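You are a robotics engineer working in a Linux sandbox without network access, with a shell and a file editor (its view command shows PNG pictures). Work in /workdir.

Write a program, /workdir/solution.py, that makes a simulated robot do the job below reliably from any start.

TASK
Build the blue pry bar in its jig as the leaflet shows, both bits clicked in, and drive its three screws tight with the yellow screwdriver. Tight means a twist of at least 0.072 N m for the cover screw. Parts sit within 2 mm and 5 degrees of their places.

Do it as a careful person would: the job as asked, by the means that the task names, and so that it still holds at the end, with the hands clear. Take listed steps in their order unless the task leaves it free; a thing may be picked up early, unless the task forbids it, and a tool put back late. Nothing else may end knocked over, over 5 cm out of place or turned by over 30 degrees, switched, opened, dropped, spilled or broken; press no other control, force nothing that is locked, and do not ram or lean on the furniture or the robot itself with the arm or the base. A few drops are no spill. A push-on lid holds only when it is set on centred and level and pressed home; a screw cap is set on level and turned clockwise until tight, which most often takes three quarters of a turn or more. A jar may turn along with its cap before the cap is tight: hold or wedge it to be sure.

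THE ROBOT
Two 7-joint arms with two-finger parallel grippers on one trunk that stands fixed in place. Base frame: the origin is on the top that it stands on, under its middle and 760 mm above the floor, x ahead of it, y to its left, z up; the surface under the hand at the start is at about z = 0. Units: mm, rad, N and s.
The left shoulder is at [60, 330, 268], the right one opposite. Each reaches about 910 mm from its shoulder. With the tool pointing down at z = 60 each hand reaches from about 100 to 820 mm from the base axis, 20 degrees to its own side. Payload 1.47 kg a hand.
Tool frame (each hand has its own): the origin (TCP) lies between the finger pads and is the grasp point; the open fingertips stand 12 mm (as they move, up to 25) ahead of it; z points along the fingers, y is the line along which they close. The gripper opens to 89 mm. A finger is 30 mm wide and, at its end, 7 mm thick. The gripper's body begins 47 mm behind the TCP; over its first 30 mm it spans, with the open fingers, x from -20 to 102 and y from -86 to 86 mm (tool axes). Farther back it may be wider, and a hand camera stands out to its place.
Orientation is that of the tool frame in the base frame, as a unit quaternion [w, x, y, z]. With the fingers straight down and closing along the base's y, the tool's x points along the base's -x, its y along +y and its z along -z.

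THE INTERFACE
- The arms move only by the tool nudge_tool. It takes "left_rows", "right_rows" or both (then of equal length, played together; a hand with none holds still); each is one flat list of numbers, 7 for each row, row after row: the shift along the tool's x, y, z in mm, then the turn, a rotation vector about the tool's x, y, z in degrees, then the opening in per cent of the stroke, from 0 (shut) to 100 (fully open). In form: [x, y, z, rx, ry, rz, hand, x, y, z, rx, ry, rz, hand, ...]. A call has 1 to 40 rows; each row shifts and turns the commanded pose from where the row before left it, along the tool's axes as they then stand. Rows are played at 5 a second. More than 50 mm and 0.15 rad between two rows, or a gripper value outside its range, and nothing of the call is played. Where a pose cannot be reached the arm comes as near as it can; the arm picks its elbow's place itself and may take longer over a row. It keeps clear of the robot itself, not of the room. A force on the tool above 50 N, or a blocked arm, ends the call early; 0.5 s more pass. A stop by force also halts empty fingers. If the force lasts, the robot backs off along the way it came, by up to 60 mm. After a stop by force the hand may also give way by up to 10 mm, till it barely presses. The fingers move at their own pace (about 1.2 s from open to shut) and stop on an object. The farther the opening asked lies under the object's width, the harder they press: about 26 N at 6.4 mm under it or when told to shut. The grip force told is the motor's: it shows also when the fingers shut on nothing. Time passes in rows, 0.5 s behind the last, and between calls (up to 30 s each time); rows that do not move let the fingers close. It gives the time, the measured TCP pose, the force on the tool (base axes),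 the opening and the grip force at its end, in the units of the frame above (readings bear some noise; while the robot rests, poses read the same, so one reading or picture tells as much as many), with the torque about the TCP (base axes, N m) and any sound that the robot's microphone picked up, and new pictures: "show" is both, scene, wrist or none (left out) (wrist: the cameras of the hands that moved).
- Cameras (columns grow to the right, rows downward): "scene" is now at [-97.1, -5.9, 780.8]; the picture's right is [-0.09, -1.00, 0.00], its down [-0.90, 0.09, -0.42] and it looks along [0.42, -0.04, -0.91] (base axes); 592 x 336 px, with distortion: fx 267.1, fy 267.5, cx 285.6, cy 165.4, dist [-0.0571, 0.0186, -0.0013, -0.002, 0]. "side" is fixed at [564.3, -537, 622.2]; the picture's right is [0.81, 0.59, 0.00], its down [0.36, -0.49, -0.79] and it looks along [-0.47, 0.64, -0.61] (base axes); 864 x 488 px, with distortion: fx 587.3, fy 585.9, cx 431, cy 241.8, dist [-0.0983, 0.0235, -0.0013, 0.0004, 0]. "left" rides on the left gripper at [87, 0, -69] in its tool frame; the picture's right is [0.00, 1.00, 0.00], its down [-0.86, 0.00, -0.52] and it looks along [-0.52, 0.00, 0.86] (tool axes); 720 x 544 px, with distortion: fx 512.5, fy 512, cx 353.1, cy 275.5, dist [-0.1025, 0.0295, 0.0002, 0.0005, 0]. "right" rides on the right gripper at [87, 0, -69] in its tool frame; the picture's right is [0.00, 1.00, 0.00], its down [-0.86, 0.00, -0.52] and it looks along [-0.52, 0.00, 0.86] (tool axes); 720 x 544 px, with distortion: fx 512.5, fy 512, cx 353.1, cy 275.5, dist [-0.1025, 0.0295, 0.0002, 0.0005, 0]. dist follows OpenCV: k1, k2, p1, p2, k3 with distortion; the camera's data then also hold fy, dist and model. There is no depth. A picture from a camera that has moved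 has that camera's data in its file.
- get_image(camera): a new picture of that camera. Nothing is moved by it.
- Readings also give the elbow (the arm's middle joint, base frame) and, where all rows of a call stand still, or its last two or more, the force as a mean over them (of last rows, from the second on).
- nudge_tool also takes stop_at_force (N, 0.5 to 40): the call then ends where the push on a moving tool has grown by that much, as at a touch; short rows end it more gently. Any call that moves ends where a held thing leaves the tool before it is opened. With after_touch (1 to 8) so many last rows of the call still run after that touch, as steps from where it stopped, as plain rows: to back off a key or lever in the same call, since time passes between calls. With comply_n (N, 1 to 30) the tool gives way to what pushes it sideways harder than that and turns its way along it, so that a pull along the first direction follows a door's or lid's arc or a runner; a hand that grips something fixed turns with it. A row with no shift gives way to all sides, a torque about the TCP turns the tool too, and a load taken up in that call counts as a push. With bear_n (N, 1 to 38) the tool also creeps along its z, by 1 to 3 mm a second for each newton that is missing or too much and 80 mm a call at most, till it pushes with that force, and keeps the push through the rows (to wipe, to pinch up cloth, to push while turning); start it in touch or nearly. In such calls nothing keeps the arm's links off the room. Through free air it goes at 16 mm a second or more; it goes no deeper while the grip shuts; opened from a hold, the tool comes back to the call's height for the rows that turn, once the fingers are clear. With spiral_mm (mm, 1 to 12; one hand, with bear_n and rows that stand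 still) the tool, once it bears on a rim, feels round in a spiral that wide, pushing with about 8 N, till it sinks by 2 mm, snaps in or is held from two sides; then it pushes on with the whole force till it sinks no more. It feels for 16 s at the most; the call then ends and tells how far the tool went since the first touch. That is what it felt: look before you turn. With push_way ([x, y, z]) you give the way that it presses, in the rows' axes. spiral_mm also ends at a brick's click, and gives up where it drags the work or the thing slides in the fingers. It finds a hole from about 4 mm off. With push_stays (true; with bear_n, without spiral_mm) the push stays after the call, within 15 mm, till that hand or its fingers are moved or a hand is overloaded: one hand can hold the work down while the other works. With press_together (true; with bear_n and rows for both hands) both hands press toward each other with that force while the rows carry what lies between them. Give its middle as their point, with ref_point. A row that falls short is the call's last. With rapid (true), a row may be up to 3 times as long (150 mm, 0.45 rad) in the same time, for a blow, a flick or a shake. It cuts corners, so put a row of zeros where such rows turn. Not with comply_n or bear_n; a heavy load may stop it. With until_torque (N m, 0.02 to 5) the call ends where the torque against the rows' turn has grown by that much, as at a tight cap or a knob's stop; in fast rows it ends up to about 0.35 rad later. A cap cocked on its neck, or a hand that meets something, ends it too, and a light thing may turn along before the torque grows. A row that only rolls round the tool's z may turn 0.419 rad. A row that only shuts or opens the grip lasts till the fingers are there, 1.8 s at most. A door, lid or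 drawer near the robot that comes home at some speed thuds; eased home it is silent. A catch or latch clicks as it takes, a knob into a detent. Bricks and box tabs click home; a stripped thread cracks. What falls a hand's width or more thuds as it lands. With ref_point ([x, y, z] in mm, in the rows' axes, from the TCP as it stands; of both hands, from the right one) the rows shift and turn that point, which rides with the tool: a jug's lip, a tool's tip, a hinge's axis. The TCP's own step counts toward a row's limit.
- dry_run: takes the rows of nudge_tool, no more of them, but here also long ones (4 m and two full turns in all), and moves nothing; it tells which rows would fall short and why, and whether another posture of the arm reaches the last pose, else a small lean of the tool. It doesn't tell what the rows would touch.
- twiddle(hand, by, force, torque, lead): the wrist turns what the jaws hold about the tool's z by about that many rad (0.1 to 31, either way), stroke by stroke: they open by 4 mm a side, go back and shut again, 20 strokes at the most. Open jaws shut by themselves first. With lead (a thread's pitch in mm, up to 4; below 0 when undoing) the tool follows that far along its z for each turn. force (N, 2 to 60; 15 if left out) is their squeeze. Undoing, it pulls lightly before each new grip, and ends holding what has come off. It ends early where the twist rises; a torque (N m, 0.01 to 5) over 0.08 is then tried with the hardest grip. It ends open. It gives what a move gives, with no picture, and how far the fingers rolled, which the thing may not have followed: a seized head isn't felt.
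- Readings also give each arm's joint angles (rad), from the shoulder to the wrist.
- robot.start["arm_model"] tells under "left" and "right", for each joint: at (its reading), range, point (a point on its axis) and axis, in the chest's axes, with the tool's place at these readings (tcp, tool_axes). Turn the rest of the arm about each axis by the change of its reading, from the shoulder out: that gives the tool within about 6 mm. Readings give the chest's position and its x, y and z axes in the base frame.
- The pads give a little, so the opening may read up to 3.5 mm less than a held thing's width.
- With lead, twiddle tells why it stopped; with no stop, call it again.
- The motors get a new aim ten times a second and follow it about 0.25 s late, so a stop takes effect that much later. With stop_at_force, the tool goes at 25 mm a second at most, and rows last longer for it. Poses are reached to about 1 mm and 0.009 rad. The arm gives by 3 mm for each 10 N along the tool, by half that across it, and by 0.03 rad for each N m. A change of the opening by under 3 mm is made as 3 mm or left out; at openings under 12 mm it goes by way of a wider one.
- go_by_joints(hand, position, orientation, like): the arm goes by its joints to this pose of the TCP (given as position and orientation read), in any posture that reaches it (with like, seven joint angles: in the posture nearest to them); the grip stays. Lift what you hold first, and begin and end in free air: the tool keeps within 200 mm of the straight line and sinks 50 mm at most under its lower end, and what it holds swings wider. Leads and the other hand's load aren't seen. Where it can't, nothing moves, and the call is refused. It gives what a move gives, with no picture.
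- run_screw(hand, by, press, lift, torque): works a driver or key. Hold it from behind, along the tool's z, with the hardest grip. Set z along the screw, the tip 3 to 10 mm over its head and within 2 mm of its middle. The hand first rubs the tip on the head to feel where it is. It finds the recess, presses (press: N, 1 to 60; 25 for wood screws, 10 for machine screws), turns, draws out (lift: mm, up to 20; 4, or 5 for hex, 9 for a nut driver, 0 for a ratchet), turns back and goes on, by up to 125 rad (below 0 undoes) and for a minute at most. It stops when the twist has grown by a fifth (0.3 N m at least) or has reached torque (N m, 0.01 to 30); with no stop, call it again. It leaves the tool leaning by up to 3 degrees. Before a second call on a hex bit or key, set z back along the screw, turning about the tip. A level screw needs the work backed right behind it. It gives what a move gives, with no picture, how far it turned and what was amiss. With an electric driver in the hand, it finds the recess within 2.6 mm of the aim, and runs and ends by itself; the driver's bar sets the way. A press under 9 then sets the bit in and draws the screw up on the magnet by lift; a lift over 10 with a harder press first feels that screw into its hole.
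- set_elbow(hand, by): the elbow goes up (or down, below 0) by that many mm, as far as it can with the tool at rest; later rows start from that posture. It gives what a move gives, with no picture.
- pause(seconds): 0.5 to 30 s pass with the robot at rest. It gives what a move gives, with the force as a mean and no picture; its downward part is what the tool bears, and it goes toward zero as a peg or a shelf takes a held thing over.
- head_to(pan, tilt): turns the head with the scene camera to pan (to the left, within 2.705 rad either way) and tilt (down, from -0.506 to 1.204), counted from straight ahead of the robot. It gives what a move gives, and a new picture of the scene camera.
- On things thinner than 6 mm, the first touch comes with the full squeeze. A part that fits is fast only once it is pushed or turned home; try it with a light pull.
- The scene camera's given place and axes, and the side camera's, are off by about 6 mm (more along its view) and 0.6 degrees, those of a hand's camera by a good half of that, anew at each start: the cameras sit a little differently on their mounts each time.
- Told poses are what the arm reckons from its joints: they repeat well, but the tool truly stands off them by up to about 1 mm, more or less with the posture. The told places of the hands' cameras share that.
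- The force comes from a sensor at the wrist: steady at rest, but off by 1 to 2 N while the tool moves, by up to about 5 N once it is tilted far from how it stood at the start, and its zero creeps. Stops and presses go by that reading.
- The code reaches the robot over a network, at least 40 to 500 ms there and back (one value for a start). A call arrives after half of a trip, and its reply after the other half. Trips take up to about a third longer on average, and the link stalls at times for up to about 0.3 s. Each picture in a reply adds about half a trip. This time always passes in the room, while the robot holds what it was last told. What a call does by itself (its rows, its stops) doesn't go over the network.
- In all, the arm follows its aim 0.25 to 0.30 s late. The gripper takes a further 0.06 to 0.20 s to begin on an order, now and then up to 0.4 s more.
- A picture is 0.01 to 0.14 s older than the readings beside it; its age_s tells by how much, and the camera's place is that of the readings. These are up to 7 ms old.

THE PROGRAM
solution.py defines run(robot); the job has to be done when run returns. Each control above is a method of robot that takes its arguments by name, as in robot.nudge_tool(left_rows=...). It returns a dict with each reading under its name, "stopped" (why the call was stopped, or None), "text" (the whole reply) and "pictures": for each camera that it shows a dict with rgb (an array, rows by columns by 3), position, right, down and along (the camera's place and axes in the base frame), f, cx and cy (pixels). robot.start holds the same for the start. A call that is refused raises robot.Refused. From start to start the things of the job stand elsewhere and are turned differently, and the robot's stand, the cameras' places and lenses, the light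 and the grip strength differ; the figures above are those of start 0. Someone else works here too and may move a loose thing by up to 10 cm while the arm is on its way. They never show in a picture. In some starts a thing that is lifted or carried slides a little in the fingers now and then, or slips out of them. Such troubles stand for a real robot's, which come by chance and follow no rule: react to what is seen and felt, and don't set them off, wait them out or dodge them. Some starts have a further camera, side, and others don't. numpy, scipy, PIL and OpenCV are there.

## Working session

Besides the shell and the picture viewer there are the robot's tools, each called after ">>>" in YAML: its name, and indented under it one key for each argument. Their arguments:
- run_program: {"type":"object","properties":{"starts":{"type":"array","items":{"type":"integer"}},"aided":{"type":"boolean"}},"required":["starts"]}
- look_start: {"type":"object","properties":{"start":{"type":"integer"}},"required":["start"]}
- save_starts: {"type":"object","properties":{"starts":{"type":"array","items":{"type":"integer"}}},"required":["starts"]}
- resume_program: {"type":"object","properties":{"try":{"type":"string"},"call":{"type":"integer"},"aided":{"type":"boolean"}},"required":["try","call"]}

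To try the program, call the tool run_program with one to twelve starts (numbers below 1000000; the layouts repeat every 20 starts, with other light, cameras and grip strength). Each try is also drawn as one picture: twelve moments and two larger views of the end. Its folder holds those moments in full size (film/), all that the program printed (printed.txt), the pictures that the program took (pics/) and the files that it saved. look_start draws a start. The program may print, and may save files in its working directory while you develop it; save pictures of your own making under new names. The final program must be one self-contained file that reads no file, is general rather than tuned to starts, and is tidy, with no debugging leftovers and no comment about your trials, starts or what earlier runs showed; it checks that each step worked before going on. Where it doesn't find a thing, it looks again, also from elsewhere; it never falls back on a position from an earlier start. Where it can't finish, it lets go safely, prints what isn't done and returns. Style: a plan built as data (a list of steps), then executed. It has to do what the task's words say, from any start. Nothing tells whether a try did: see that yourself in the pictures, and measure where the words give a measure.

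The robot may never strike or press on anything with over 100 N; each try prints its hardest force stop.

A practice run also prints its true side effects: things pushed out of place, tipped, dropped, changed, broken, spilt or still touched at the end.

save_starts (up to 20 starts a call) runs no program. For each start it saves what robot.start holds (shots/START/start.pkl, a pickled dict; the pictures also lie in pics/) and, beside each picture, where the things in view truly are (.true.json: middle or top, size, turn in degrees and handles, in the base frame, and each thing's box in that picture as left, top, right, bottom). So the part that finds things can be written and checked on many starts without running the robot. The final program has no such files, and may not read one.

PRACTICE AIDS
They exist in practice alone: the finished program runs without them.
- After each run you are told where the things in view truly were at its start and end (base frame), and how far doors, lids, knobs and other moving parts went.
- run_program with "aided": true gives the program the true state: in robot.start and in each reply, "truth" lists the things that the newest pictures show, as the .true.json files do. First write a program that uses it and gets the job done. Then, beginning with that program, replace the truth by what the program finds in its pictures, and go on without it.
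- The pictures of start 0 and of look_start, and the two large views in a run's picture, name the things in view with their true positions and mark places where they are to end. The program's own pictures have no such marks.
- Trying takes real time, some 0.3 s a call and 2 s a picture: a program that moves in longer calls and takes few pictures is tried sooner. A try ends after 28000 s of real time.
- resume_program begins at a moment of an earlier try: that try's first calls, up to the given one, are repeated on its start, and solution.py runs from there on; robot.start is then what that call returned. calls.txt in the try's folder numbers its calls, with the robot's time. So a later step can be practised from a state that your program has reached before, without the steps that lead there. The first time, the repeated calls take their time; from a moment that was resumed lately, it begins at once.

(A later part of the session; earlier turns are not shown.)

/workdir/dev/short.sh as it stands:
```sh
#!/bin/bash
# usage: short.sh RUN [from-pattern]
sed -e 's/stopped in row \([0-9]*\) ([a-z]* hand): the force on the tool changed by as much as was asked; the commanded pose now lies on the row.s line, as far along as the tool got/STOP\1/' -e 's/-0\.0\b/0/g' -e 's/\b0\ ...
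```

```bash
cd /workdir; cat dev/m_motion.py
```

```text
# ---------------------------------------------------------------- moving a hand

class Trouble(Exception):
    """A step did not work."""


FLIP = np.diag([1., -1., -1.])
SHOULDERS = {'left': np.array([60., 330., 268.]), 'right': np.array([60., -330., 268.])}
MOUNT = pose((87, 0, -69), rot('y', -31.17) @ rot('z', 90))
STROKE = 88.9
HAND_CORNERS = [(x, side * y, z) for x, y, z in ((-15, 25, 25), (15, 25, 25), (-20, 86, -47), (20, 86, -47), (102, 25, -47))
                for side in (-1, 1)]
LANDING = np.diag([.35] * 3 + [.13] * 3) ** 2


def pointing_down(yaw, lean=0.):
    """Tool axes with the camera toward yaw; lean swings the fingers toward that side."""
    return rot('z', yaw) @ rot('y', -lean) @ FLIP


def heading(R):
    """The yaw of pointing_down that is nearest to these tool axes."""
    _, _, z, w = Rotation.from_matrix(R @ FLIP).as_quat()
    return wrap(np.degrees(2 * np.arctan2(z, w)))


class Hand:
    """One arm. Rows count from the commanded pose, which is not told, so it is kept here as aim.

    load names the thing in its fingers, held is that thing's pose in the tool frame, source the pose it lay at.
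    """

    def __init__(self, robot, name):
        self.robot, self.name, self.shoulder = robot, name, SHOULDERS[name]
        self.side = 1 if name == 'left' else -1
        self.mount, self.tint, self.opening = MOUNT, None, STROKE
        self.load = self.held = self.source = None
        self.parked, self.leaflet = False, np.inf
        self.read(robot.start)
        self.reset()

    def read(self, reply):
        w, x, y, z = reply[self.name + '_orientation']
        self.at = pose(reply[self.name + '_position'], Rotation.from_quat([x, y, z, w]).as_matrix())
        self.gap = reply[self.name + '_finger_gap']
        self.force = np.array(reply[self.name + '_wrist_force'])
        self.joints = np.array(reply[self.name + '_joint angles'])
        self.reply = reply

    def radius(self, p):
        return float(norm((p - self.shoulder)[:2]))

    def twist(self, T):
        """How far the camera's side is turned from pointing away from the shoulder."""
        return wrap(heading(T[:3, :3]) - bearing(T[:3, 3] - self.shoulder))

    def room(self, *poses):
        """About how many mm the arm has to spare at the worst of these poses."""
        spare = []
        for T in poses:
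            tcp, body, wrist, camera = carry(T, [(0, 0, 0), (0, 0, -130), (0, 0, -247), (102, 0, -69)])
            x, _, z = carry(T, HAND_CORNERS).T
            other = (body - self.shoulder * (1, -1, 1))[:2]
            spare += [self.radius(body) - np.interp(tcp[2], (45, 105, 210), (194, 178, 154)),
                      norm(other) - np.interp(abs(other[1]), (15, 70), (169, 144)) - np.interp(tcp[2], (105, 210), (0, 28)),
                      (self.leaflet + .72 * z - x).min(),
                      min(norm((camera - self.shoulder * (1, y, 1))[:2]) for y in (-1, 1)) - 110,
                      norm(camera[:2]) - 100, norm(body[:2]) - 125, 715 - self.radius(wrist), 2 * (168 - abs(self.twist(T))),
                      640 - np.hypot(self.radius(wrist) - 76, wrist[2] - self.shoulder[2])]
        return float(min(spare))

    def posture(self, T):
        """Joint angles near those that reach T with the elbow up."""
        out = T[:3, 3] - 247 * T[:3, 2] - self.shoulder
        r, z = norm(out[:2]) - 76, out[2]
        d = np.clip(np.hypot(r, z), 150, 640)
        lift = np.pi / 2 - np.arctan2(z, r) - np.arccos((297.7 ** 2 + d * d - 351.2 ** 2) / (2 * 297.7 * d)) - .177
        bend = np.arccos((d * d - 297.7 ** 2 - 351.2 ** 2) / (2 * 297.7 * 351.2)) + .4
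        roll = np.radians(np.clip(self.twist(T), -170, 170))
        return [float(a) for a in (-self.side * np.radians(bearing(out)), lift, 0, bend, 0, np.pi - lift - bend, self.side * roll)]

    def path(self, A, B, step=45., swing=8.):
        """Poses on the straight way from A to B, turning the way round that the wrist allows."""
        ends = [bearing(T[:3, 3] - self.shoulder) + self.twist(T) for T in (A, B)]
        if abs(ends[1] - ends[0]) > 345:
            ends[1] = ends[0] + wrap(ends[1] - ends[0])
        first, last = (rot('z', -h) @ T[:3, :3] for h, T in zip(ends, (A, B)))
        tilt, shift = turn_of(last @ first.T), B[:3, 3] - A[:3, 3]
        n = int(np.ceil(max(1, norm(shift) / step, (abs(ends[1] - ends[0]) + norm(tilt)) / swing)))
        return [pose(A[:3, 3] + shift * t, rot('z', ends[0] + (ends[1] - ends[0]) * t) @ turn(tilt * t) @ first)
                for t in np.arange(1, n + 1) / n]

    def rows(self, start, poses):
        rows = []
        for T in poses:
            D = inv(start) @ T
            rows += [*D[:3, 3], *turn_of(D[:3, :3]), 100 * self.opening / STROKE]
            start = T
        return {self.name + '_rows': [float(v) for v in rows]}

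    def play(self, poses, free=True, **options):
        """Plays up to 40 poses and says whether the last was reached; free means that nothing is touched."""
        start, goal = self.aim, poses[-1]
        self.read(self.robot.nudge_tool(**self.rows(start, poses), **options))
        stopped = self.reply['stopped'] or 'out of reach' in self.reply['text']
        if stopped:
            way = unit(goal[:3, 3] - start[:3, 3])
            goal = pose(way * ((self.at - goal)[:3, 3] @ way)) @ goal
            self.doubt[:3, :3] += 2 * np.outer(way, way)
        self.follow(goal, free and not stopped)
        if 'now the measured' in self.reply['text']:
            self.reset()
        return not stopped

    def follow(self, goal, weigh):
        """Takes goal as the new aim; a Kalman filter mends it from where the tool came to rest."""
        shift = (goal - self.aim)[:3, 3]
        F = np.eye(6)
        F[:3, 3:] = np.radians(np.cross(np.eye(3), shift)).T
        self.aim, self.doubt = goal, F @ self.doubt @ F.T + LANDING / 300
        miss = np.r_[(self.at - goal)[:3, 3], turn_of(self.at[:3, :3] @ goal[:3, :3].T)]
        if norm(miss[:3]) > 3 or norm(miss[3:]) > 1.5:
            self.reset()
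        elif weigh and norm(shift) > 1:
            gain = self.doubt @ np.linalg.inv(self.doubt + LANDING)
            self.doubt = self.doubt - gain @ self.doubt
            mend = gain @ miss
            self.aim = pose(goal[:3, 3] + mend[:3], turn(mend[3:]) @ goal[:3, :3])

    def reset(self):
        self.aim, self.doubt = self.at, 2 * LANDING

    def go(self, *goals, step=45., swing=8., **options):
        """Goes through these poses in straight lines."""
        poses = []
        for goal in goals:
            poses += self.path(poses[-1] if poses else self.aim, goal, step, swing)
        poses.append(poses[-1])
        while poses:
            part, poses = poses[:40], poses[40:]
            if not self.play(part, **({} if poses else options)):
                raise Trouble(f'the {self.name} hand stopped short: {self.reply["stopped"] or "out of reach"}')

    def feel(self, goal, force, step=1.2):
        """Goes slowly toward goal until it touches something; gives how many mm short it came to rest."""
        shift = goal[:3, 3] - self.aim[:3, 3]
        self.play(self.path(self.aim, goal, max(step, norm(shift) / 38)) + [goal], False, stop_at_force=force)
        return float((goal - self.at)[:3, 3] @ unit(shift))

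    def land(self, goal, point, within):
        """Rises a little and comes down again, till this point of the tool is so near its place at goal."""
        for _ in range(8):
            miss = (carry(goal, point) - carry(self.at, point)) * (1, 1, 0)
            if norm(miss) < within:
                return
            aim = pose(.7 * miss) @ self.aim
            self.go(raised(aim, 2), aim)

    def swing_to(self, T):
        """Goes to T by the joints, elbow up; for high, free air only."""
        x, y, z, w = Rotation.from_matrix(T[:3, :3]).as_quat()
        self.read(self.robot.go_by_joints(hand=self.name, position=[float(v) for v in T[:3, 3]],
                                          orientation=[float(v) for v in (w, x, y, z)], like=self.posture(T)))
        self.reset()

    def grip(self, opening):
        self.opening = opening
        self.play([self.aim] * 2, False)

    def let_go(self, margin):
        self.grip(min(self.gap + margin, STROKE))
        self.load = None

    def view(self):
        return View(self.reply['pictures'][self.name], self.at, self.gap, self.mount, self.tint)

    def look(self, *goals):
        self.go(*goals or [self.aim], show='wrist')
        return self.view()
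```

```bash
cd /workdir; sed -n 1,420p dev/m_job.py
```

```text
# ---------------------------------------------------------------- the job

class Part:
    """How a part is handled.

    seat: its pose in the bar's frame; onto: the parts that it is lined up with; hold: where along it and how high
    the fingertips go; width: what they grip; drop: how far over its seat it is let go; lead: how far over its seat
    it may first touch.
    """

    def __init__(self, kind, seat, onto, hold, width, drop, lead):
        self.kind, self.shape, self.seat, self.onto = kind, SHAPES[kind], seat, onto
        self.hold, self.width, self.drop, self.lead = hold, width, drop, lead

    def grasp(self, yaw):
        return pose((self.hold[0], 0, self.hold[1] + finger_reach(self.width)), pointing_down(yaw))


PARTS = {
    'back plate': Part('back plate', flat(0, 0, 0), (), (0, -3), 22, 0., 7.5),
    'core': Part('core', flat(0, 0, 4), ('back plate',), (8, -2), 22, 2., 11.3),
    'red bit': Part('red bit', flat(POCKETS[0], 0, 13), ('core',), (-3, -3.8), 7.3, .8, 1.5),
    'green bit': Part('green bit', flat(POCKETS[1], 0, 13, 180), ('core',), (-3, -3.8), 7.3, .8, 1.5),
    'cover plate': Part('cover plate', flat(0, 0, 10), ('back plate', 'core'), (0, -2.3), 22, 2.3, 5.3),
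    'clip': Part('clip', flat(PINS[0], 0, 13), ('cover plate', 'core', 'back plate'), (14, .8), 11.6, 0., 2.6),
    'rear screw': Part('screw', flat(SCREW_HOLES[0], 0, 5), ('cover plate', 'clip'), (0, 9.5), 8.8, 1.5, 9.5),
    'middle screw': Part('screw', flat(SCREW_HOLES[1], 0, 5), ('cover plate', 'core'), (0, 9.5), 8.8, 1., 8),
    'front screw': Part('screw', flat(SCREW_HOLES[2], 0, 5), ('cover plate', 'core'), (0, 9.5), 8.8, 1., 8),
}
BAR = pose((-13.4, 0, 22))
CLICK_DEPTH, BIT_AIM = 4.6, -.25
PECKS = [(0, 0), (0, 0), (1.1, 0), (-1.1, 0), (0, 1), (0, -1), (2.2, 0), (-2.2, 0)]
BENCH = (60, 420, -520, 380)
STATIONS = [(-45, 325), (45, 330), (128, 450)]
LEVELS = {'jig': [0], 'screwdriver': [15.5], 'screw': [16, 25]}
CARRY, TRAVEL, HIGH = 82., 105., 390.
DRIVER_GRASPS = {'left': pose((84, 0, 14), pointing_down(0)), 'right': pose((32, 0, 0), rot('y', 90) @ rot('z', 180))}
DRIVER_WIDTHS = {'left': 29.1, 'right': 33.2}
HANDOVER = pose((240, 20, 150), pointing_down(80, -45)) @ inv(DRIVER_GRASPS['left'])
TWIST = .12


def at_height(T, z):
    return raised(T, z - T[2, 3])


def levelled(T):
    return flat(*T[:3, 3], bearing(T[:3, 0]))


def around(T, reach):
    return (T[0, 3] - reach, T[0, 3] + reach, T[1, 3] - reach, T[1, 3] + reach)


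def apart(A, B):
    return float(norm((A - B)[:2, 3]))


def from_jig(jig, points):
    """How far these points lie from the jig's foot, seen from above."""
    return norm((abs(carry(inv(jig), points)[..., :2]) - (110, 33)).clip(0))


def need(condition, trouble):
    if not condition:
        raise Trouble(trouble)


class Job:
    def __init__(self, robot):
        self.left, self.right = Hand(robot, 'left'), Hand(robot, 'right')
        self.robot, self.hand = robot, None
        self.surveyed, self.surveys, self.emptied = [], 0, {}
        self.jig, self.built, self.slid = None, {}, np.zeros(3)
        self.tried, self.driver_home = [], None

    # ---- hands

    def free_hands(self):
        return [hand for hand in (self.left, self.right) if not hand.load]

    def swing_by(self, hand, stations):
        """Rises and swings round the shoulder; each station is a bearing toward the hand's own side and a radius."""
        if hand.aim[2, 3] < HIGH - 90:
            hand.go(at_height(hand.aim, HIGH - 60))
        for way, radius in stations:
            T = flat(*hand.shoulder[:2], HIGH, way * hand.side) @ pose((radius, 0, 0), FLIP)
            hand.swing_to(T)

    def park(self, hand):
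        if hand is self.hand:
            self.hand = None
        if not hand.parked:
            way = hand.side * bearing(hand.aim[:3, 3] - hand.shoulder)
            self.swing_by(hand, [s for s in STATIONS if s[0] > way - 30])
            hand.parked = True

    def fetch(self, hand):
        """Brings the hand high over the bench, elbow up."""
        self.swing_by(hand, STATIONS[hand.parked::-1])
        hand.parked = False

    def use(self, hand):
        """Parks the other hand and brings this one over the bench."""
        if hand is not self.hand:
            self.park(self.left if hand is self.right else self.right)
            self.fetch(hand)
            self.hand = hand
        if hand.tint is None:
            self.survey()

    def travel(self, T, height=TRAVEL):
        """Poses that lead to T over everything on the bench."""
        aim = self.hand.aim
        return at_height(aim, max(aim[2, 3], height)), at_height(T, max(T[2, 3], height)), T

    def beside(self, T, by):
        """T shifted along the line of its fingers, to the side where the arm has more room."""
        return max((T @ pose((0, y, 0)) for y in (-by, by)), key=self.hand.room)

    # ---- looking

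    def survey(self):
        """Pictures of the whole bench, from other places each time; a hand's first ones also calibrate its camera."""
        hand = self.hand
        x, y = [(290, -35), (290, -35), (260, 10), (315, -80), (275, -60)][self.surveys % 5]
        self.surveys += 1
        hand.opening = STROKE
        places = [pose((x, y + dy * hand.side, 320), pointing_down(180, 25)) for dy in (210, 30, -150)]
        if hand.aim[2, 3] < 200:
            hand.go(at_height(hand.aim, 200))
        hand.swing_to(places[0])
        views = [hand.look(T) for T in places]
        if hand.tint is None:
            mount, share = calibrate(views)
            dbg('calibrated', hand.name, share, inv(MOUNT) @ mount)
            need(share > .4, f'the {hand.name} camera does not show its fingers')
            hand.mount, hand.tint = mount, tint_of(views)
            for view in views:
                view.camera, view.tint = view.tool @ hand.mount, hand.tint
        if hand.leaflet == np.inf:
            self.left.leaflet = self.right.leaflet = find_leaflet(views)
            dbg('leaflet', hand.leaflet)
        self.surveyed, self.emptied = views, {}

    def overview(self):
        if not self.surveyed:
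            self.use(self.hand if self.hand in self.free_hands() else self.free_hands()[-1])
        if not self.surveyed:
            self.survey()
        return self.surveyed

    def assembly(self, without=None):
        """The jig with all that is in it, as one shape."""
        shape = Shape()
        shape.spots = SHAPES['jig'].spots
        shape.add(SHAPES['jig'], np.eye(4))
        for name, T in self.built.items():
            if name != without:
                shape.add(PARTS[name].shape, T)
            if name in ('core', 'cover plate'):
                shape.spots = [(colour, carry(T, spots)) for colour, spots in SHAPES[name].spots] + shape.spots[-1:]
        return shape

    def sighted(self, kind, views, area=BENCH):
        """Where a loose thing of this kind may be, as (score, pose); what several pictures show comes first."""
        levels = LEVELS.get(kind, [6, 18, 34])
        area = (area[0], min(area[1], self.right.leaflet - 5), *area[2:])
        if kind == 'screw':
            found = [find_heads(view, area, levels) for view in views]
        else:
            shape = self.assembly() if kind == 'jig' else SHAPES[kind]
            found = [find_shape(view, shape, area, levels) for view in views]
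        placed = [T for name, seat in self.built.items() if PARTS[name].kind == kind
                  for T in (self.jig @ seat, self.emptied.get(name, self.jig @ seat))]
        ranked = [(score + sum(max([s * np.exp(-(norm((U - T)[:3, 3]) / 7) ** 2) for s, U in others], default=0)
                               for others in found), T)
                  for score, T in sum(found, []) if all(apart(T, P) > 14 for P in placed)]
        return distinct(sorted(((score / 2, T) for score, T in ranked), key=lambda f: -f[0]), 6, 14)

    def find_jig(self):
        views = self.overview()
        found = self.sighted('jig', views)
        if self.jig is not None:
            found = sorted(found + [settle(view, self.assembly(), self.jig) for view in views], key=lambda f: -f[0])
        dbg('jig', *sum(found[:2], ()))
        need(found and found[0][0] > .3, 'the jig is not in sight')
        self.jig = at_height(levelled(found[0][1]), 0)

    def see_jig(self, views, others=()):
        """Measures the jig again near its last place."""
        whole = self.assembly()
        T = views[-1].search(whole, self.jig, offsets((5, .7), (5, .7), None, None, None, (2, .5)), 2, others)[0]
        T, share = refine(views, whole, at_height(levelled(T), 0), (3, 3, 1.5, .2, .2, 2), others)
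        dbg('  jig', share, T)
        need(share > .35, 'the jig is not where it was')
        self.jig = T

    # ---- making room

    def seat(self, name):
        """Where the part is to go, by the parts that it is lined up with."""
        part = PARTS[name]
        seats = [self.built[n] @ inv(PARTS[n].seat) @ part.seat for n in part.onto] or [BAR @ part.seat]
        return self.jig @ flat(*np.mean(seats, 0)[:2, 3], (BAR @ part.seat)[2, 3], bearing(np.mean(seats, 0)[:3, 0]))

    def ways(self, name, T, jig):
        """Each way to take the part at T and set it in: (mm to spare, hand, its pose, the grasp in its frame)."""
        part = PARTS[name]
        sources = [flat(*T[:3, 3], yaw) for yaw in (0, 90, 180, 270)] if part.kind == 'screw' else [levelled(T)]
        return [(hand.room(S @ grasp, jig @ BAR @ part.seat @ grasp), hand, S, grasp)
                for hand in self.free_hands() for S in sources for grasp in map(part.grasp, (0, 180))]

    def obstacles(self, with_driver):
        """Points on the bench that the jig must keep away from, and by how much."""
        views = self.overview()
        things = [(p, 8) for p in find_board(views, BENCH)]
        things += [(T[:3, 3], 22) for score, T in self.sighted('screw', views) if score > .6]
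        things += [((self.right.leaflet, y, 0), 25) for y in range(BENCH[2], BENCH[3], 10)]
        if with_driver:
            for _, T in self.sighted('screwdriver', views)[:1]:
                things += [(carry(T, (x, 0, 0)), 22 if x < 65 else 34 if x < 105 else 9) for x in range(0, 205, 10)]
        points, margins = map(np.array, zip(*things))
        clear = from_jig(self.jig, points) > 0
        return points[clear], margins[clear]

    def free_shift(self, spare, obstacles):
        """The shortest slide of the jig that leaves the arms some room and brings it no nearer to anything."""
        points, margins = obstacles
        least = np.minimum(margins, from_jig(self.jig, points) - 2)
        for shift in sorted(offsets((120, 4), (120, 4), None, None, None, None)[:, :3], key=norm):
            if spare(pose(shift) @ self.jig, 5) and all((from_jig(pose(t * shift) @ self.jig, points) >= least).all()
                                                        for t in (1, .75, .5, .25)):
                return shift

    def make_room(self, name=None, T=None):
        """Slides the jig, if need be, to where the screws and this part can be brought over their seats."""
        at_source = name and max(hand.room(S @ grasp) for _, hand, S, grasp in self.ways(name, T, self.jig))

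        def spare(jig, margin):
            holes = carry(jig @ BAR, [(x, 0, 0) for x in SCREW_HOLES])
            nearest = min(norm((holes - centre)[:, :2]).min() - radius for centre, radius in
                          ((self.right.shoulder, 165), (self.left.shoulder, 220), (np.zeros(3), 135)))
            return nearest > margin and (not name or max(w[0] for w in self.ways(name, T, jig)) > min(margin / 2, at_source - 1))

        if spare(self.jig, 0):
            return
        obstacles = self.obstacles(not self.right.load)
        shift = self.free_shift(spare, obstacles)
        dbg('shift', shift)
        if shift is None and not self.right.load:
            self.take_driver()
            obstacles = self.obstacles(False)
            shift = self.free_shift(spare, obstacles)
            dbg('shift', shift)
        need(shift is not None, 'there is no room to work at the jig')
        self.slide_jig(shift, obstacles[0])

    def slide_jig(self, shift, points):
        """Grips the jig across its foot and slides it along the bench."""
        def merit(way):
            hand, x, lean, grasp = way
            ends = [T @ grasp for T in (self.jig, pose(shift) @ self.jig)]
            beside = np.vstack([carry(T, [(dx, y, 18) for dx in (-12, 12) for y in (-48, 48)]) for T in ends])
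            clear = norm(beside[:, None, :2] - points[:, :2]).min()
            return min(hand.room(*ends), 20) + min(clear, 25) - .04 * abs(x) - .2 * lean + 3 * (hand is self.hand)

        hand, _, _, grasp = max(((hand, x, lean, pose((x, 0, 5 + .26 * lean), pointing_down(yaw, lean)) @ pose((0, 0, -finger_reach(66))))
                                 for hand in self.free_hands() for x in (-92, -50, 0, 50, 92)
                                 for lean in (0, 20) for yaw in (0, 180)), key=merit)
        self.use(hand)
        dbg('slide', hand.name, grasp, hand.room(self.jig @ grasp))
        hand.opening = STROKE
        self.see_jig([hand.look(*self.travel(raised(self.jig @ grasp, 70)))])
        goal = levelled(self.jig) @ grasp
        hand.opening = 80
        hand.go(raised(goal, 25))
        need(hand.feel(goal, 5, 2) < 3, 'a finger met something beside the jig')
        hand.grip(0)
        need(abs(hand.gap - 65) < 4, 'the fingers missed the jig')
        start = hand.at
        short = hand.feel(pose(shift) @ hand.aim, 14, 2.5)
        dbg('  slid', short, hand.force, hand.gap, hand.reply['stopped'])
        moved_by = (hand.at - start)[:3, 3] * (1, 1, 0)
        self.jig, self.slid = pose(moved_by) @ self.jig, self.slid + moved_by
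        hand.grip(80)
        hand.go(raised(hand.aim, 25), step=8)
        hand.opening = STROKE
        self.see_jig([hand.look(raised(hand.aim, 45))])
        need(short < 6, 'the jig met something')

    def slide_jig_back(self):
        if norm(self.slid) > 35:
            self.slide_jig(-self.slid, self.obstacles(not self.right.load)[0])

    # ---- parts

    def choose(self, name, T):
        """The way to handle the part that has room, sees the bar, clears the jig and has not failed yet."""
        def merit(way):
            room, hand, S, grasp = way
            inward = -(PARTS[name].seat @ grasp)[0, 0] * PARTS[name].seat[0, 3] / 10
            tips = carry(S @ grasp, [(x, y, 25) for x in (-15, 15) for y in (-17, 17)])
            failed = sum(n == name and h is hand and angle(R[:3, 0], (S @ grasp)[:3, 0]) < 30 for n, h, R in self.tried)
            twist = abs(hand.twist(self.seat(name) @ grasp))
            return (min(room, 25) + 8 * (hand is self.hand) + inward + 2 * min(from_jig(self.jig, tips).min(), 6)
                    - twist / 20 - 9 * failed)

        _, hand, S, grasp = max(self.ways(name, T, self.jig), key=merit)
        self.tried.append((name, hand, S @ grasp))
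        self.use(hand)
        return S, grasp

    def locate(self, name):
        """Finds the part and looks at it closely from two sides; gives its pose and the grasp in its frame."""
        part = PARTS[name]
        round_ = part.kind == 'screw'
        found = self.sighted(part.kind, self.overview())
        dbg(name, 'survey', *sum(found[:4], ()))
        need(found, f'the {name} is not in sight')
        T = max(found, key=lambda f: f[0] * .5 ** sum(n == name and apart(R, f[1]) < 25 for n, _, R in self.tried))[1]
        self.make_room(name, T)
        T, grasp = self.choose(name, T)
        hand = self.hand
        dbg('  hand', hand.name, heading((T @ grasp)[:3, :3]), hand.room(T @ grasp, self.seat(name) @ grasp))
        hand.opening = STROKE
        first = hand.look(*self.travel(self.beside(at_height(T @ grasp @ pose((10 if part.width > 20 else -30, 0, 0)), TRAVEL), 40)))
        found = self.sighted(part.kind, [first], around(T, 110 if part.width > 20 else 60))
        dbg('  first', *sum(found[:2], ()))
        found = [F for score, F in found if score > .3 and apart(F, T) < 16 and (round_ or angle(F[:3, 0], T[:3, 0]) < 20)]
        need(found, f'the {name} is not where it was')
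        T = pose(found[0][:3, 3], T[:3, :3]) if round_ else found[0]
        hand.opening = part.width + 20
        second = hand.look(raised(levelled(T) @ grasp, 35))
        sight = unit(first.camera[:3, 3] - T[:3, 3])
        shape, sigma = (SHAPES['head'], (3, 3, 3, .01, .01, .01)) if round_ else (part.shape, (3, 3, 3, 1, 3 if part.width > 20 else .01, 3))
        T, share = max((refine([first, second], shape, pose(sight * d) @ T, sigma) for d in steps(20, 2)), key=lambda t: t[1])
        dbg('  second', share, T)
        need(share > .35, f'the {name} is not where it was')
        return (levelled(T) if angle(T[:3, 2], UP) < 2.5 else T), grasp

    def pick_up(self, name, T, goal, width, margin):
        """Comes down over the thing at T, grips it and lifts it a little."""
        hand = self.hand
        hand.opening = width + margin
        hand.go(raised(goal, 16))
        short = hand.feel(goal, 4)
        need(short < 3.5, f'a finger met something at the {name}')
        held = inv(hand.at) @ T
        hand.grip(0)
        dbg('  gripped', short, hand.gap, hand.force)
        need(abs(hand.gap - width) < 2.2, f'the fingers missed the {name}')
        held[1, 3] = 0
        hand.load, hand.held, hand.source = name, held, T
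        hand.go(raised(hand.aim, 15), step=5)

    def see_held(self, view):
        """Measures how the part sits in the fingers."""
        hand, part = self.hand, PARTS[self.hand.load]
        need(abs(hand.gap - part.width) < 2.2, f'the {hand.load} has left the fingers')
        sigma = (3, .5, .5, .5, 1, 1) if part.width > 20 else (3, .5, .3, .5, .5, .01 if part.kind == 'screw' else 1)
        T = view.search(part.shape, view.tool @ hand.held, offsets((3, .3), (.6, .3), None, None, None, None), 1)[0]
        T, share = refine([view], part.shape, T, sigma, reaches=(3, 2, 2))
        dbg('  held', share, inv(hand.held) @ inv(view.tool) @ T, hand.gap)
        need(share > .3, f'the {hand.load} has turned in the fingers')
        hand.held = inv(view.tool) @ T

    def set_in(self, name):
        """Lowers the part into its seat; where it meets a rim, looks again and tries a little to the side."""
        part, hand = PARTS[name], self.hand
        drift = np.zeros(3)
        hand.go(*self.travel(raised(self.seat(name) @ inv(hand.held), 30), CARRY), step=30)
        for x, y in PECKS:
            view = hand.look(raised(self.seat(name) @ inv(hand.held), part.lead + 16))
            self.see_held(view)
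            self.see_jig([view], [(part.shape, view.tool @ hand.held)])
            goal = pose(-drift) @ self.seat(name) @ pose((x + BIT_AIM * ('bit' in name), y, 0)) @ inv(hand.held)
            hand.go(raised(goal, part.lead + 3))
            dbg('  hover off', inv(raised(goal, part.lead + 3)) @ hand.at)
            short = hand.feel(raised(goal, part.drop - .5), 3.5)
            dbg('  short', short, hand.force, hand.reply['stopped'], inv(goal) @ hand.at)
            if short < 1.9:
                hand.let_go(8)
                hand.go(raised(hand.aim, 20), step=7)
                return
            drift = (hand.at - goal)[:3, 3] * (.8, .8, 0)
            early = (hand.at - goal)[2, 3] - part.lead
            if part.kind == 'screw' and abs(early) < 2:
                hand.held = hand.held @ pose((0, 0, -early))
        raise Trouble(f'the {name} does not go into its seat')

    def grasp_at(self, name, T):
        """The part's grasp at T that has room and needs the least turn from where the hand is."""
        hand = self.hand
        return max((T @ PARTS[name].grasp(yaw) for yaw in (0, 180)), key=lambda G: hand.room(G) - angle(G[:3, 0], hand.aim[:3, 0]))

    def over(self, name):
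        """A pose from which the hand's camera sees the part's seat well."""
        return at_height(self.grasp_at(name, self.seat(name)) @ pose((0 if PARTS[name].width > 20 else -25, 0, 0)), TRAVEL - 10)

    def check(self, name):
        """Looks from two sides whether the part sits where it should, and notes its place."""
        part, hand, over = PARTS[name], self.hand, self.over(name)
        hand.opening = STROKE
        views = [hand.look(*self.travel(self.beside(over, 45), CARRY)), hand.look(over)]
        self.built[name] = inv(self.jig) @ self.seat(name)
        try:
            self.see_jig(views)
            rest = [(self.assembly(name), self.jig)]
            sigma = (1.5, 1.5, 2, .01, .01, .01) if part.kind == 'screw' else (1.5, 1.5, 2, 1, 1, 2)
            T, share = max((refine(views, part.shape, raised(self.jig @ self.built[name], dz), sigma, rest) for dz in (0, 2, 4)),
                           key=lambda t: t[1])
            off = inv(self.seat(name)) @ T
            dbg('  placed', share, off, inv(self.jig @ BAR @ part.seat) @ T)
            need(share > .3 and norm(off[:2, 3]) < 1.9 and abs(off[2, 3]) < (3.5 if part.width < 10 else 1.8)
                 and norm(turn_of(off[:3, :3])) < 5, f'the {name} is not in its seat')
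        finally:
            del self.built[name]
```

```bash
cd /workdir; sed -n 420,700p dev/m_job.py
```

```text
            del self.built[name]
        self.built[name] = flat(*(inv(self.jig) @ T)[:2, 3], (BAR @ part.seat)[2, 3], bearing((inv(self.jig) @ T)[:3, 0]))

    def fit(self, name):
        part = PARTS[name]
        T, grasp = self.locate(name)
        goal = T @ grasp
        if name == 'back plate' and abs(T[2, 3] - 16) > 1.5:
            goal = raised(goal, 2.7)
        self.pick_up(name, T, goal, part.width, 10)
        self.emptied[name] = T
        self.set_in(name)
        self.check(name)

    def bit_offset(self, name):
        """How far the bit lies toward its tip from the middle of its pocket, by its band and the pocket's dots."""
        self.hand.opening = STROKE
        view = self.hand.look(*self.travel(self.over(name), CARRY))
        self.see_jig([view])
        colour, seat = name.split()[0], self.seat(name)
        return (colour_middle(view, colour, seat @ pose((-3.05, 0, 3.2)), 6, (-1, 0, 1))
                - colour_middle(view, colour, seat @ pose((0, 0, -3)), 4.5, (-8.3, -7.6, -6.9, 6.9, 7.6, 8.3)))

    def shift_bit(self, name, by):
        """Takes the bit where it lies on its pocket and sets it down so much nearer its tip."""
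        part, hand, seat = PARTS[name], self.hand, self.seat(name)
        goal = raised(self.grasp_at(name, seat), part.drop)
        hand.opening = part.width + 10
        hand.go(raised(goal, 25), raised(goal, 8))
        need(hand.feel(goal, 3) < 2.5, f'a finger met something at the {name}')
        hand.grip(0)
        dbg('  regrip', hand.gap, inv(goal) @ hand.at)
        start = hand.at
        if hand.gap > 3:
            hand.land(pose(by * seat[:3, 0]) @ hand.at, np.zeros(3), .3)
        dbg('  shifted', by, hand.gap, (hand.at - start)[:3, 3] @ seat[:3, :3])
        hand.let_go(8)
        hand.go(raised(hand.aim, 20), step=7)

    def press_bit(self, name):
        """Presses on the bit with the shut fingertips; says whether it clicked."""
        hand = self.hand
        top = self.seat(name) @ pose((-2, 0, 3.2 + finger_reach(0)))
        goal = pose(top[:3, 3], self.grasp_at(name, top)[:3, :3])
        hand.opening = 0
        hand.go(raised(goal, 25))
        hand.grip(0)
        hand.go(raised(goal, 4))
        for force in (15, 26):
            hand.feel(raised(goal, -CLICK_DEPTH - 2 - .4 * force), force)
            clicked = 'snap' in hand.reply['text']
            dbg('  press', hand.force, inv(goal) @ hand.at, hand.reply['stopped'], clicked)
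            if clicked:
                break
        hand.go(raised(goal, 25), step=8)
        return clicked

    def click(self, name):
        """Centres the bit on its pocket and presses it home."""
        for _ in range(4):
            off = self.bit_offset(name) - BIT_AIM
            dbg('  offset', off)
            if abs(off) < .55:
                break
            self.shift_bit(name, -off)
        if not self.press_bit(name):
            self.shift_bit(name, -1.2)
            need(self.press_bit(name), f'the {name} does not click in')
        self.built[name] = inv(self.jig) @ raised(self.seat(name), -CLICK_DEPTH)

    # ---- the screwdriver

    def lift_driver(self):
        hand, shape, grasp = self.left, SHAPES['screwdriver'], DRIVER_GRASPS['left']
        found = self.sighted('screwdriver', self.overview())
        dbg('driver', *sum(found[:2], ()))
        need(found and found[0][0] > .2, 'the screwdriver is not in sight')
        self.use(hand)
        T = at_height(levelled(found[0][1]), 16)
        hand.opening = STROKE
        first = hand.look(*self.travel(self.beside(at_height(T @ grasp @ pose((-30, 0, 0)), 150), 30)))
        found = self.sighted('screwdriver', [first], around(T, 250))
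        dbg('  first', *sum(found[:2], ()))
        need(found and found[0][0] > .2, 'the screwdriver is not where it was')
        hand.opening = 52
        second = hand.look(raised(at_height(levelled(found[0][1]), 16) @ grasp @ pose((-50, 0, 0)), 50))
        T, share = refine([first, second], shape, found[0][1], (3, 3, 3, .01, 3, 3))
        dbg('  second', share, T)
        need(share > .25, 'the screwdriver is not where it was')
        if self.driver_home is None:
            self.driver_home = T
        hand.go(raised(levelled(T) @ grasp, 50))
        self.pick_up('screwdriver', T, levelled(T) @ grasp, DRIVER_WIDTHS['left'], 14)

    def see_driver(self, view, T, others=()):
        """The screwdriver's pose in the picture, from a rough one."""
        shape = SHAPES['screwdriver']
        start = view.search(shape, T, offsets((9, 1.5), (2, 1), (6, 1.5), None, (6, 1.5), None), 3, others)[0]
        T, share = max((refine([view], shape, T, (3, 1.5, 2, .01, 2, 1), others, (6, 4, 3, 2, 2), S) for S in (T, start)),
                       key=lambda t: t[1])
        dbg('  driver', share, inv(view.tool) @ T)
        need(share > .2, 'the screwdriver is not in the fingers')
        return T

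    def hand_over(self, giver, taker):
        """Passes the screwdriver from one hand to the other."""
        offer = HANDOVER @ inv(giver.held)
        view = giver.look(*self.travel(pose(offer[:3, 3] + 110 * UP * (giver is self.right), pointing_down(80)), 150), offer)
        giver.held = inv(view.tool) @ self.see_driver(view, view.tool @ giver.held)
        giver.go(HANDOVER @ inv(giver.held))
        driver = giver.at @ giver.held
        goal = driver @ DRIVER_GRASPS[taker.name]
        self.hand = None
        self.swing_by(taker, STATIONS[1:2] if taker.parked else [])
        taker.parked = False
        taker.swing_to(pose((270, 230 * taker.side, 300), pointing_down(80)))
        taker.opening = 60
        taker.go(goal @ pose((0, 0, -75)), goal @ pose((0, 0, -40)))
        need(taker.feel(goal, 5, 3) < 4, 'a finger met the screwdriver')
        held = inv(taker.at) @ driver
        taker.grip(0)
        dbg('  taken', taker.gap, taker.force)
        need(abs(taker.gap - DRIVER_WIDTHS[taker.name]) < 3, 'the fingers missed the screwdriver')
        held[1, 3] = 0
        taker.load, taker.held = giver.load, held
        giver.let_go(26)
        giver.go(giver.aim @ pose((0, 0, -80)), step=15)
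        self.park(giver)
        self.hand = taker

    def take_driver(self):
        """Gets the screwdriver into the right hand, along its fingers."""
        if not self.right.load:
            self.use(self.right)
            self.lift_driver()
            self.hand_over(self.left, self.right)

    def see_tip(self):
        """Where the screwdriver's point is in the tool frame, from its outline against the bare top of the jig."""
        hand = self.right
        tip = carry(hand.held, (DRIVER_LENGTH, 0, 0))
        for _ in range(2):
            ground = carry(self.jig, (-18, 22, 16))
            R = pointing_down(bearing(ground - hand.shoulder))
            view = hand.look(pose(ground + R @ (38 * unit(hand.mount[:3, 3] - tip) - tip), R))
            hand.held = inv(view.tool) @ self.see_driver(view, view.tool @ hand.held)
            rough = pose((*tip[:2], carry(hand.held, (DRIVER_LENGTH, 0, 0))[2]))
            T = view.search(SHAPES['tip'], view.tool @ rough, offsets((9, .4), (3, .4), None, None, None, None), 1)[0]
            T, share = refine([view], SHAPES['tip'], T, (1, 1, .01, .01, .01, .01), reaches=(2, 2))
            tip, moved_by = (inv(view.tool) @ T)[:3, 3], apart(inv(view.tool) @ T, rough)
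            dbg('  tip', share, tip, carry(hand.held, (DRIVER_LENGTH, 0, 0)))
            self.see_jig([view], [(SHAPES['screwdriver'], view.tool @ hand.held)])
            if share > .4 and moved_by < 4:
                break
        need(share > .4, "the screwdriver's tip is not in sight")
        return tip

    def drive(self, name):
        """Turns the screw till the twist is reached, and again to see that it holds."""
        hand = self.right
        self.take_driver()
        self.hand = None
        self.use(hand)
        tip = self.see_tip()

        def over(height):
            head = carry(self.jig @ self.built[name], (0, 0, 16 + height))
            R = pointing_down(bearing(head - hand.shoulder))
            return pose(head - R @ tip, R)

        hand.go(at_height(hand.aim, over(16)[2, 3]))
        view = hand.look(over(16))
        self.see_jig([view], [(SHAPES['screwdriver'], view.tool @ hand.held)])
        hand.go(over(6))
        hand.land(over(6), tip, .7)
        hand.look()
        dbg('  aim', carry(hand.at, tip), carry(over(6), tip), hand.room(hand.at))
        stops = 0
        for _ in range(6):
            hand.read(self.robot.run_screw(hand='right', by=60, press=10, lift=4, torque=TWIST))
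            hand.reset()
            stopped, turned = hand.reply['stopped'], hand.reply['turned']
            height = carry(inv(self.jig @ BAR) @ hand.at, tip)[2]
            dbg('  turned', turned, stopped, height, carry(hand.at, tip), angle(hand.at[:3, 2], -UP), hand.gap,
                [l for l in hand.reply['text'].split('\n') if not l.startswith(('left', 'right_', 'chest', 'head', 'turned', 'stopped'))])
            need(not stopped or 'twist has grown' in stopped, f'the {name} could not be turned: {stopped}')
            stops = stops + 1 if stopped and turned < 1 else int(bool(stopped))
            if stops == 2:
                break
        hand.look(raised(hand.aim, 10))
        need(stops == 2, f'the {name} does not come tight')

    def lay_down(self):
        """Puts what the working hand holds back where it lay."""
        hand = self.hand
        goal = hand.source @ inv(hand.held)
        hand.go(*self.travel(raised(goal, 14), 150 if hand.load == 'screwdriver' else CARRY), step=30)
        hand.feel(raised(goal, -1), 3.5)
        hand.let_go(14 if hand.load == 'screwdriver' else 8)
        hand.go(raised(hand.aim, 30), step=8)

    def return_driver(self):
        self.hand = None
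        self.use(self.right)
        self.hand_over(self.right, self.left)
        self.left.source = self.driver_home
        self.lay_down()

    def clear_hands(self):
        for hand in (self.left, self.right):
            self.park(hand)

    # ---- after trouble

    def recover(self):
        """Puts down a part that is still held, lifts the hand and finds the jig afresh."""
        hand = self.hand
        if hand and hand.load and hand.gap < 3:
            hand.load = None
        if hand and hand.load and hand is not self.right or hand and hand.load in PARTS:
            self.lay_down()
        elif hand and not hand.load:
            hand.let_go(8)
            hand.go(raised(hand.aim, 30), step=8)
        self.surveyed = []
        self.find_jig()


PLAN = [
    ('find the jig', Job.find_jig),
    ('make room at the jig', Job.make_room),
    ('lay the back plate in the jig', Job.fit, 'back plate'),
    ('set the core over the pins', Job.fit, 'core'),
    ('lay the red bit in the rear pocket', Job.fit, 'red bit'),
    ('click the red bit in', Job.click, 'red bit'),
    ('lay the green bit in the front pocket', Job.fit, 'green bit'),
    ('click the green bit in', Job.click, 'green bit'),
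    ('set the cover plate over the pins', Job.fit, 'cover plate'),
    ('set the clip on the rear pin', Job.fit, 'clip'),
    ('set the rear screw in its hole', Job.fit, 'rear screw'),
    ('set the middle screw in its hole', Job.fit, 'middle screw'),
    ('set the front screw in its hole', Job.fit, 'front screw'),
    ('drive the rear screw tight', Job.drive, 'rear screw'),
    ('drive the middle screw tight', Job.drive, 'middle screw'),
    ('drive the front screw tight', Job.drive, 'front screw'),
    ('slide the jig back', Job.slide_jig_back),
    ('put the screwdriver back', Job.return_driver),
    ('take the hands clear', Job.clear_hands),
]
TRIES = 3


def carry_out(job, action, *args):
    """Tries a step a few times; gives what stood in its way, or None once it has worked."""
    trouble = None
    for _ in range(TRIES):
        try:
            if trouble:
                job.recover()
            action(job, *args)
            return None
        except (Trouble, job.robot.Refused) as error:
            trouble = error
            dbg('TROUBLE', error)
    return trouble


def run(robot):
    job = Job(robot)
    for n, (what, *step) in enumerate(PLAN):
        trouble = carry_out(job, *step)
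        if trouble:
            print(f'Stopped because {trouble}. Not done: ' + '; '.join(what for what, *_ in PLAN[n:]) + '.')
            return
    print('The pry bar is built.')
```

```bash
cd /workdir; for s in 53 40; do echo == $s; dev/short.sh 025_start$s . 150 | tail -32; cat runs/025_start$s/printed.txt | tail -5; done
```

```text
== 53
#59   second 0.74 [197.2 96.8 18.2|0 -0.1 95.1]
#62   gripped -0.93 7.30 [-0.3, 0.3, 0.3]
#65   held 0.64 [-0.5 -0.1 0|0 0 0.2] 7.30
#65   jig 0.74 [234.7 -150.1 -0.2|-0.1 -0.1 -89.8]
#66   hover off [0 -0.1 0.5|0 -0.3 0.1]
#67   short 1.59 [-0.3, 0.1, 0.7] STOP5 [0.6 0.4 -1.9|0 -0.2 0.1]
#71   jig 0.71 [234.8 -150.4 -0.3|-0.1 -0.1 -89.8]
#71   placed 0.33 [0.3 0.4 -0.4|0 0 -0.4] [0.3 0.1 -0.4|0 0 -0.4]
#71 == step 7 ('green bit',) cpu 23
#72   jig 0.74 [234.8 -150.1 0.1|-0.1 -0.1 -89.8]
#72   offset 1.58
#75   regrip 6.40 [0.7 0.2 0|0.2 -0.1 0.3]
#77   shifted -1.58 6.40 [-1.6, 0, 0]
#80   jig 0.75 [234.4 -150.4 -0.2|-0.1 -0.1 -89.8]
#80   offset 0.08
#84 HEARD heard: snap
#84   press [-0.9, 0, 3.4] [0.4 0.4 5.1|0 0 0.1] STOP14 True
#85 == step 8 ('cover plate',) cpu 23
#85 cover plate survey 1.46 [321.1 125.8 16.3|-0.1 0 -84.6] 0.48 [323.3 73.0 25.2|0.1 0 95.4] 0.24 [243.5 -471.4 34.3|0 0 -1.1] 0.23 [237.0 -490.2 0.8
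#85   hand right 95.45 35.42
#86   first 0.98 [320.5 125.2 15.5|-0.1 -0.1 -84.5] 0.45 [325.3 77.6 15.0|-0.2 -0.2 95.6]
#87   second 0.80 [320.3 125.6 16.1|0 0.2 -84.4]
#90   gripped -0.38 22.10 [-0.1, 0.2, 0.3]
#92 TROUBLE the right hand stopped short: stopped in row 4 (right hand): the held thing left the tool; the commanded pose is now the measured one
#99 jig 1.70 [235.4 -149.4 0.2|-0.9 -0.1 -89.9] 0.91 [235.4 -149.4 0.1|-0.9 -0.2 -89.9]
#99 cover plate survey 1.34 [313.2 105.3 15.4|-0.1 0.1 -84.6] 0.70 [318.0 56.7 14.7|0.1 0 95.3] 0.24 [250.5 -492.5 -4.8|0.2 0 0.8] 0.21 [266.3 -492.0 
#99   hand right -84.69 37.37
#100   first 0.85 [312.6 107.3 14.4|-0.4 0.8 -84.4] 0.60 [314.0 123.7 4.3|0.5 -0.5 -85.0]
#100 TROUBLE the cover plate is not where it was
#107 jig 1.28 [235.9 -149.2 0|-1.0 0 -89.7] 0.86 [235.9 -149.2 0.1|-1.0 0 -89.7]
#107 cover plate survey 1.37 [313.4 106.0 15.2|-0.1 0 -84.8] 0.75 [317.7 58.3 15.0|0.1 0.1 95.2] 0.54 [306.1 93.3 41.8|0 0 -84.6]
#116 TROUBLE the left hand stopped short: out of reach
Stopped because the left hand stopped short: out of reach. Not done: set the cover plate over the pins; set the clip on the rear pin; set the rear screw in its hole; set the middle screw in its hole; set the front screw in its hole; drive the rear screw tight; drive the middle screw tight; drive the front screw tight; slide the jig back; put the screwdriver back; take the hands clear.
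== 40
#109   held 0.76 [-0.4 -0.1 -0.1|0 -0.7 0.1] 22.00
#109   jig 0.49 [194.2 -109.7 -0.2|0 -0.1 -118.1]
#110   hover off [0.1 -0.1 0.9|0 0.1 0.1]
#111   short 1.00 [0, 0, -0.2] STOP6 [0.8 0 -2.8|0 0.1 0.1]
#115   jig 0.71 [194.4 -109.8 -0.3|0.1 -0.3 -118.1]
#115   placed 0.82 [-0.2 -0.1 -0.4|0 0 0.1] [0 -0.1 -0.4|0 0 0.3]
#115 == step 9 ('clip',) cpu 30
#115 clip survey 0.89 [203.5 253.0 17.6|0 -0.1 -87.7] 0.59 [203.0 242.0 6.2|0.1 -0.1 91.3] 0.39 [324.0 -76.3 18.0|0 0 -1.4] 0.38 [337.1 -78.4 34.0|0 0
#115   hand right 92.31 26.39
#116   first 0.50 [201.9 253.8 14.2|0.1 0.1 -88.8] 0.21 [203.1 238.9 21.9|0 -0.2 89.5]
#117   second 0.76 [201.9 253.5 13.5|0.1 0.1 -88.0]
#120   gripped 0.81 10.80 [-0.1, 0.1, 0.9]
#123   held 0.67 [-0.2 0 0|0 0 0] 10.80
#123   jig 0.65 [194.4 -109.9 -0.3|0 -0.1 -118.0]
#124   hover off [0.2 0.4 -0.5|0.2 0.1 0]
#125   short 1.67 [-0.3, -0.3, 0.4] STOP7 [0.9 0.2 -1.2|0.2 0.1 -0.1]
#129   jig 0.66 [194.2 -109.7 0|0 -0.4 -118.1]
#129   placed 0.57 [-0.9 0.3 2.7|-0.1 0 1.1] [-0.8 0.1 2.7|-0.1 0 1.3]
#129 TROUBLE the clip is not in its seat
#136 jig 1.54 [196.1 -110.9 -1.1|0 -0.8 -117.9] 0.87 [196.0 -111.0 -1.4|0 -0.9 -117.9]
#136 clip survey 1.62 [228.4 -49.7 34.2|0.1 0 -118.1] 0.81 [221.9 -61.8 33.7|0.1 0 61.4] 0.56 [221.4 -75.8 6.0|-0.1 -0.2 63.7] 0.54 [223.0 -43.2 6.5|0
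#145 calibrated left 0.80 [-0.3 1.4 6.3|0 -0.1 -0.2]
#145   hand left -118.09 99.85
#146   first 0.72 [227.6 -48.8 39.9|0.4 0.6 -117.2] 0.29 [222.2 -49.0 26.1|0 -0.1 58.4]
#147   second 0.55 [227.6 -48.5 39.3|0.5 0.6 -117.2]
#150   gripped 0.73 10.50 [0, 0.1, 0.5]
#153   held 0.40 [0.6 0.8 0|0 0 -0.2] 10.50
#153   jig 0.72 [195.0 -108.2 -0.4|0 0 -118.5]
#154   hover off [0.5 -0.7 -0.3|0 0 0.1]
#155   short 4.22 [-0.3, 0.1, 1.5] STOP5 [0.8 -1.0 -3.7|0 0 0.1]
#156 TROUBLE the clip has left the fingers
#163 TROUBLE the left hand stopped short: out of reach
Stopped because the left hand stopped short: out of reach. Not done: set the clip on the rear pin; set the rear screw in its hole; set the middle screw in its hole; set the front screw in its hole; drive the rear screw tight; drive the middle screw tight; drive the front screw tight; slide the jig back; put the screwdriver back; take the hands clear.
```

```bash
cd /workdir; for s in 44 42; do echo == $s; dev/short.sh 025_start$s . 150 | tail -32; cat runs/025_start$s/printed.txt | tail -5; done
```

```text
== 44
#0 == step 0 find_jig cpu 0
#9 calibrated right 0.86 [-1.9 1.1 -8.6|0 -0.1 -0.2]
#9 leaflet 320.00
#9 jig 1.42 [185.6 -248.9 0.9|-0.6 0.2 -90.0] 0.29 [200.8 -240.6 13.3|-0.1 0.2 -98.5]
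#9 == step 1 make_room cpu 2
#9 shift None
#9 driver 1.06 [282.6 -206.2 10.1|-0.1 0.1 -91.2] 0.42 [283.7 -309.3 9.4|0 0.3 92.4]
#18 calibrated left 0.85 [1.6 -2.6 -0.9|0 0 -0.1]
#19   first 0.61 [280.1 -206.5 17.8|0 0.1 -89.5]
#20   second 0.35 [279.9 -205.9 17.5|0 1.9 -89.7]
#24   gripped 0.98 29.70 [-0.1, 0, 0.3]
#26   driver 0.48 [-83.7 0 15.7|179.9 -2.5 0.8]
#32   taken 33.50 [-0.8, -0.6, 0.6]
#38 shift [44.0, 0, 0]
#44 slide left [-50.0 0 24.5|180.0 0 0] 18.92
#45   jig 0.92 [184.7 -249.4 -0.3|0 0 -90.2]
#49   slid 42.25 [1.8, 0.6, 0.9] 65.90 STOP5
#52   jig 0.93 [185.8 -248.5 -0.5|0 0 -91.1]
#52 TROUBLE the jig met something
#59 jig 0.96 [187.5 -251.0 0.6|-0.6 -0.4 -90.8] 0.96 [187.5 -250.9 0.7|-0.6 -0.3 -90.8]
#59 shift [44.0, 0, 0]
#59 slide left [-50.0 0 24.5|180.0 0 0] 19.64
#60   jig 0.92 [185.9 -249.2 -0.1|0 0 -91.0]
#64   slid 41.72 [1.1, 0.9, 1.2] 65.90 STOP5
#67   jig 0.91 [187.2 -248.8 -0.3|0 0 -91.7]
#67 TROUBLE the jig met something
#74 TROUBLE the left hand stopped short: out of reach
Stopped because the left hand stopped short: out of reach. Not done: make room at the jig; lay the back plate in the jig; set the core over the pins; lay the red bit in the rear pocket; click the red bit in; lay the green bit in the front pocket; click the green bit in; set the cover plate over the pins; set the clip on the rear pin; set the rear screw in its hole; set the middle screw in its hole; set the front screw in its hole; drive the rear screw tight; drive the middle screw tight; drive the front screw tight; slide the jig back; put the screwdriver back; take the hands clear.
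== 42
#0 == step 0 find_jig cpu 0
#9 calibrated right 0.95 [-1.5 -1.7 3.0|0 -0.1 -0.1]
#9 leaflet 382.00
#9 jig 0.97 [198.3 -257.1 -0.1|-0.6 -0.1 -90.0] 0.32 [325.1 -63.3 13.3|0 0.3 -96.9]
#9 == step 1 make_room cpu 2
#9 shift [32.0, 0, 0]
#9 slide right [-92.0 0 24.5|180.0 0 0] 21.14
#10   jig 0.94 [197.7 -257.4 -0.3|0 0 -90.1]
#14   slid 31.31 [3.4, -0.1, 0.1] 66.00 STOP3
#17   jig 0.93 [198.3 -256.7 -0.5|0 0 -90.0]
#17 TROUBLE the jig met something
#24 jig 0.96 [198.1 -256.6 0.1|-0.8 -0.1 -90.0] 0.96 [198.1 -256.6 0.1|-0.8 -0.1 -90.0]
#24 shift [32.0, 0, 0]
#24 slide right [-92.0 0 24.5|180.0 0 0] 21.48
#25   jig 0.93 [198.1 -256.9 -0.4|0 0 -90.1]
#29   slid 31.20 [-0.3, 0.5, 0.7] 66.00 STOP3
#32   jig 0.93 [198.6 -256.7 -0.5|0 0 -90.3]
#32 TROUBLE the jig met something
#39 jig 0.96 [198.4 -256.4 -0.3|-0.6 -0.1 -90.2] 0.95 [198.4 -256.4 -0.2|-0.6 0 -90.2]
#39 shift [32.0, 0, 0]
#39 slide right [-92.0 0 24.5|180.0 0 0] 22.02
#40   jig 0.93 [198.5 -256.7 -0.4|0 0 -90.2]
#44   slid 29.74 [1.7, 3.1, -0.6] 66.00 STOP3
#47   jig 0.93 [199.6 -256.5 -0.5|0 0 -90.5]
#47 TROUBLE the jig met something
Stopped because the jig met something. Not done: make room at the jig; lay the back plate in the jig; set the core over the pins; lay the red bit in the rear pocket; click the red bit in; lay the green bit in the front pocket; click the green bit in; set the cover plate over the pins; set the clip on the rear pin; set the rear screw in its hole; set the middle screw in its hole; set the front screw in its hole; drive the rear screw tight; drive the middle screw tight; drive the front screw tight; slide the jig back; put the screwdriver back; take the hands clear.
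```

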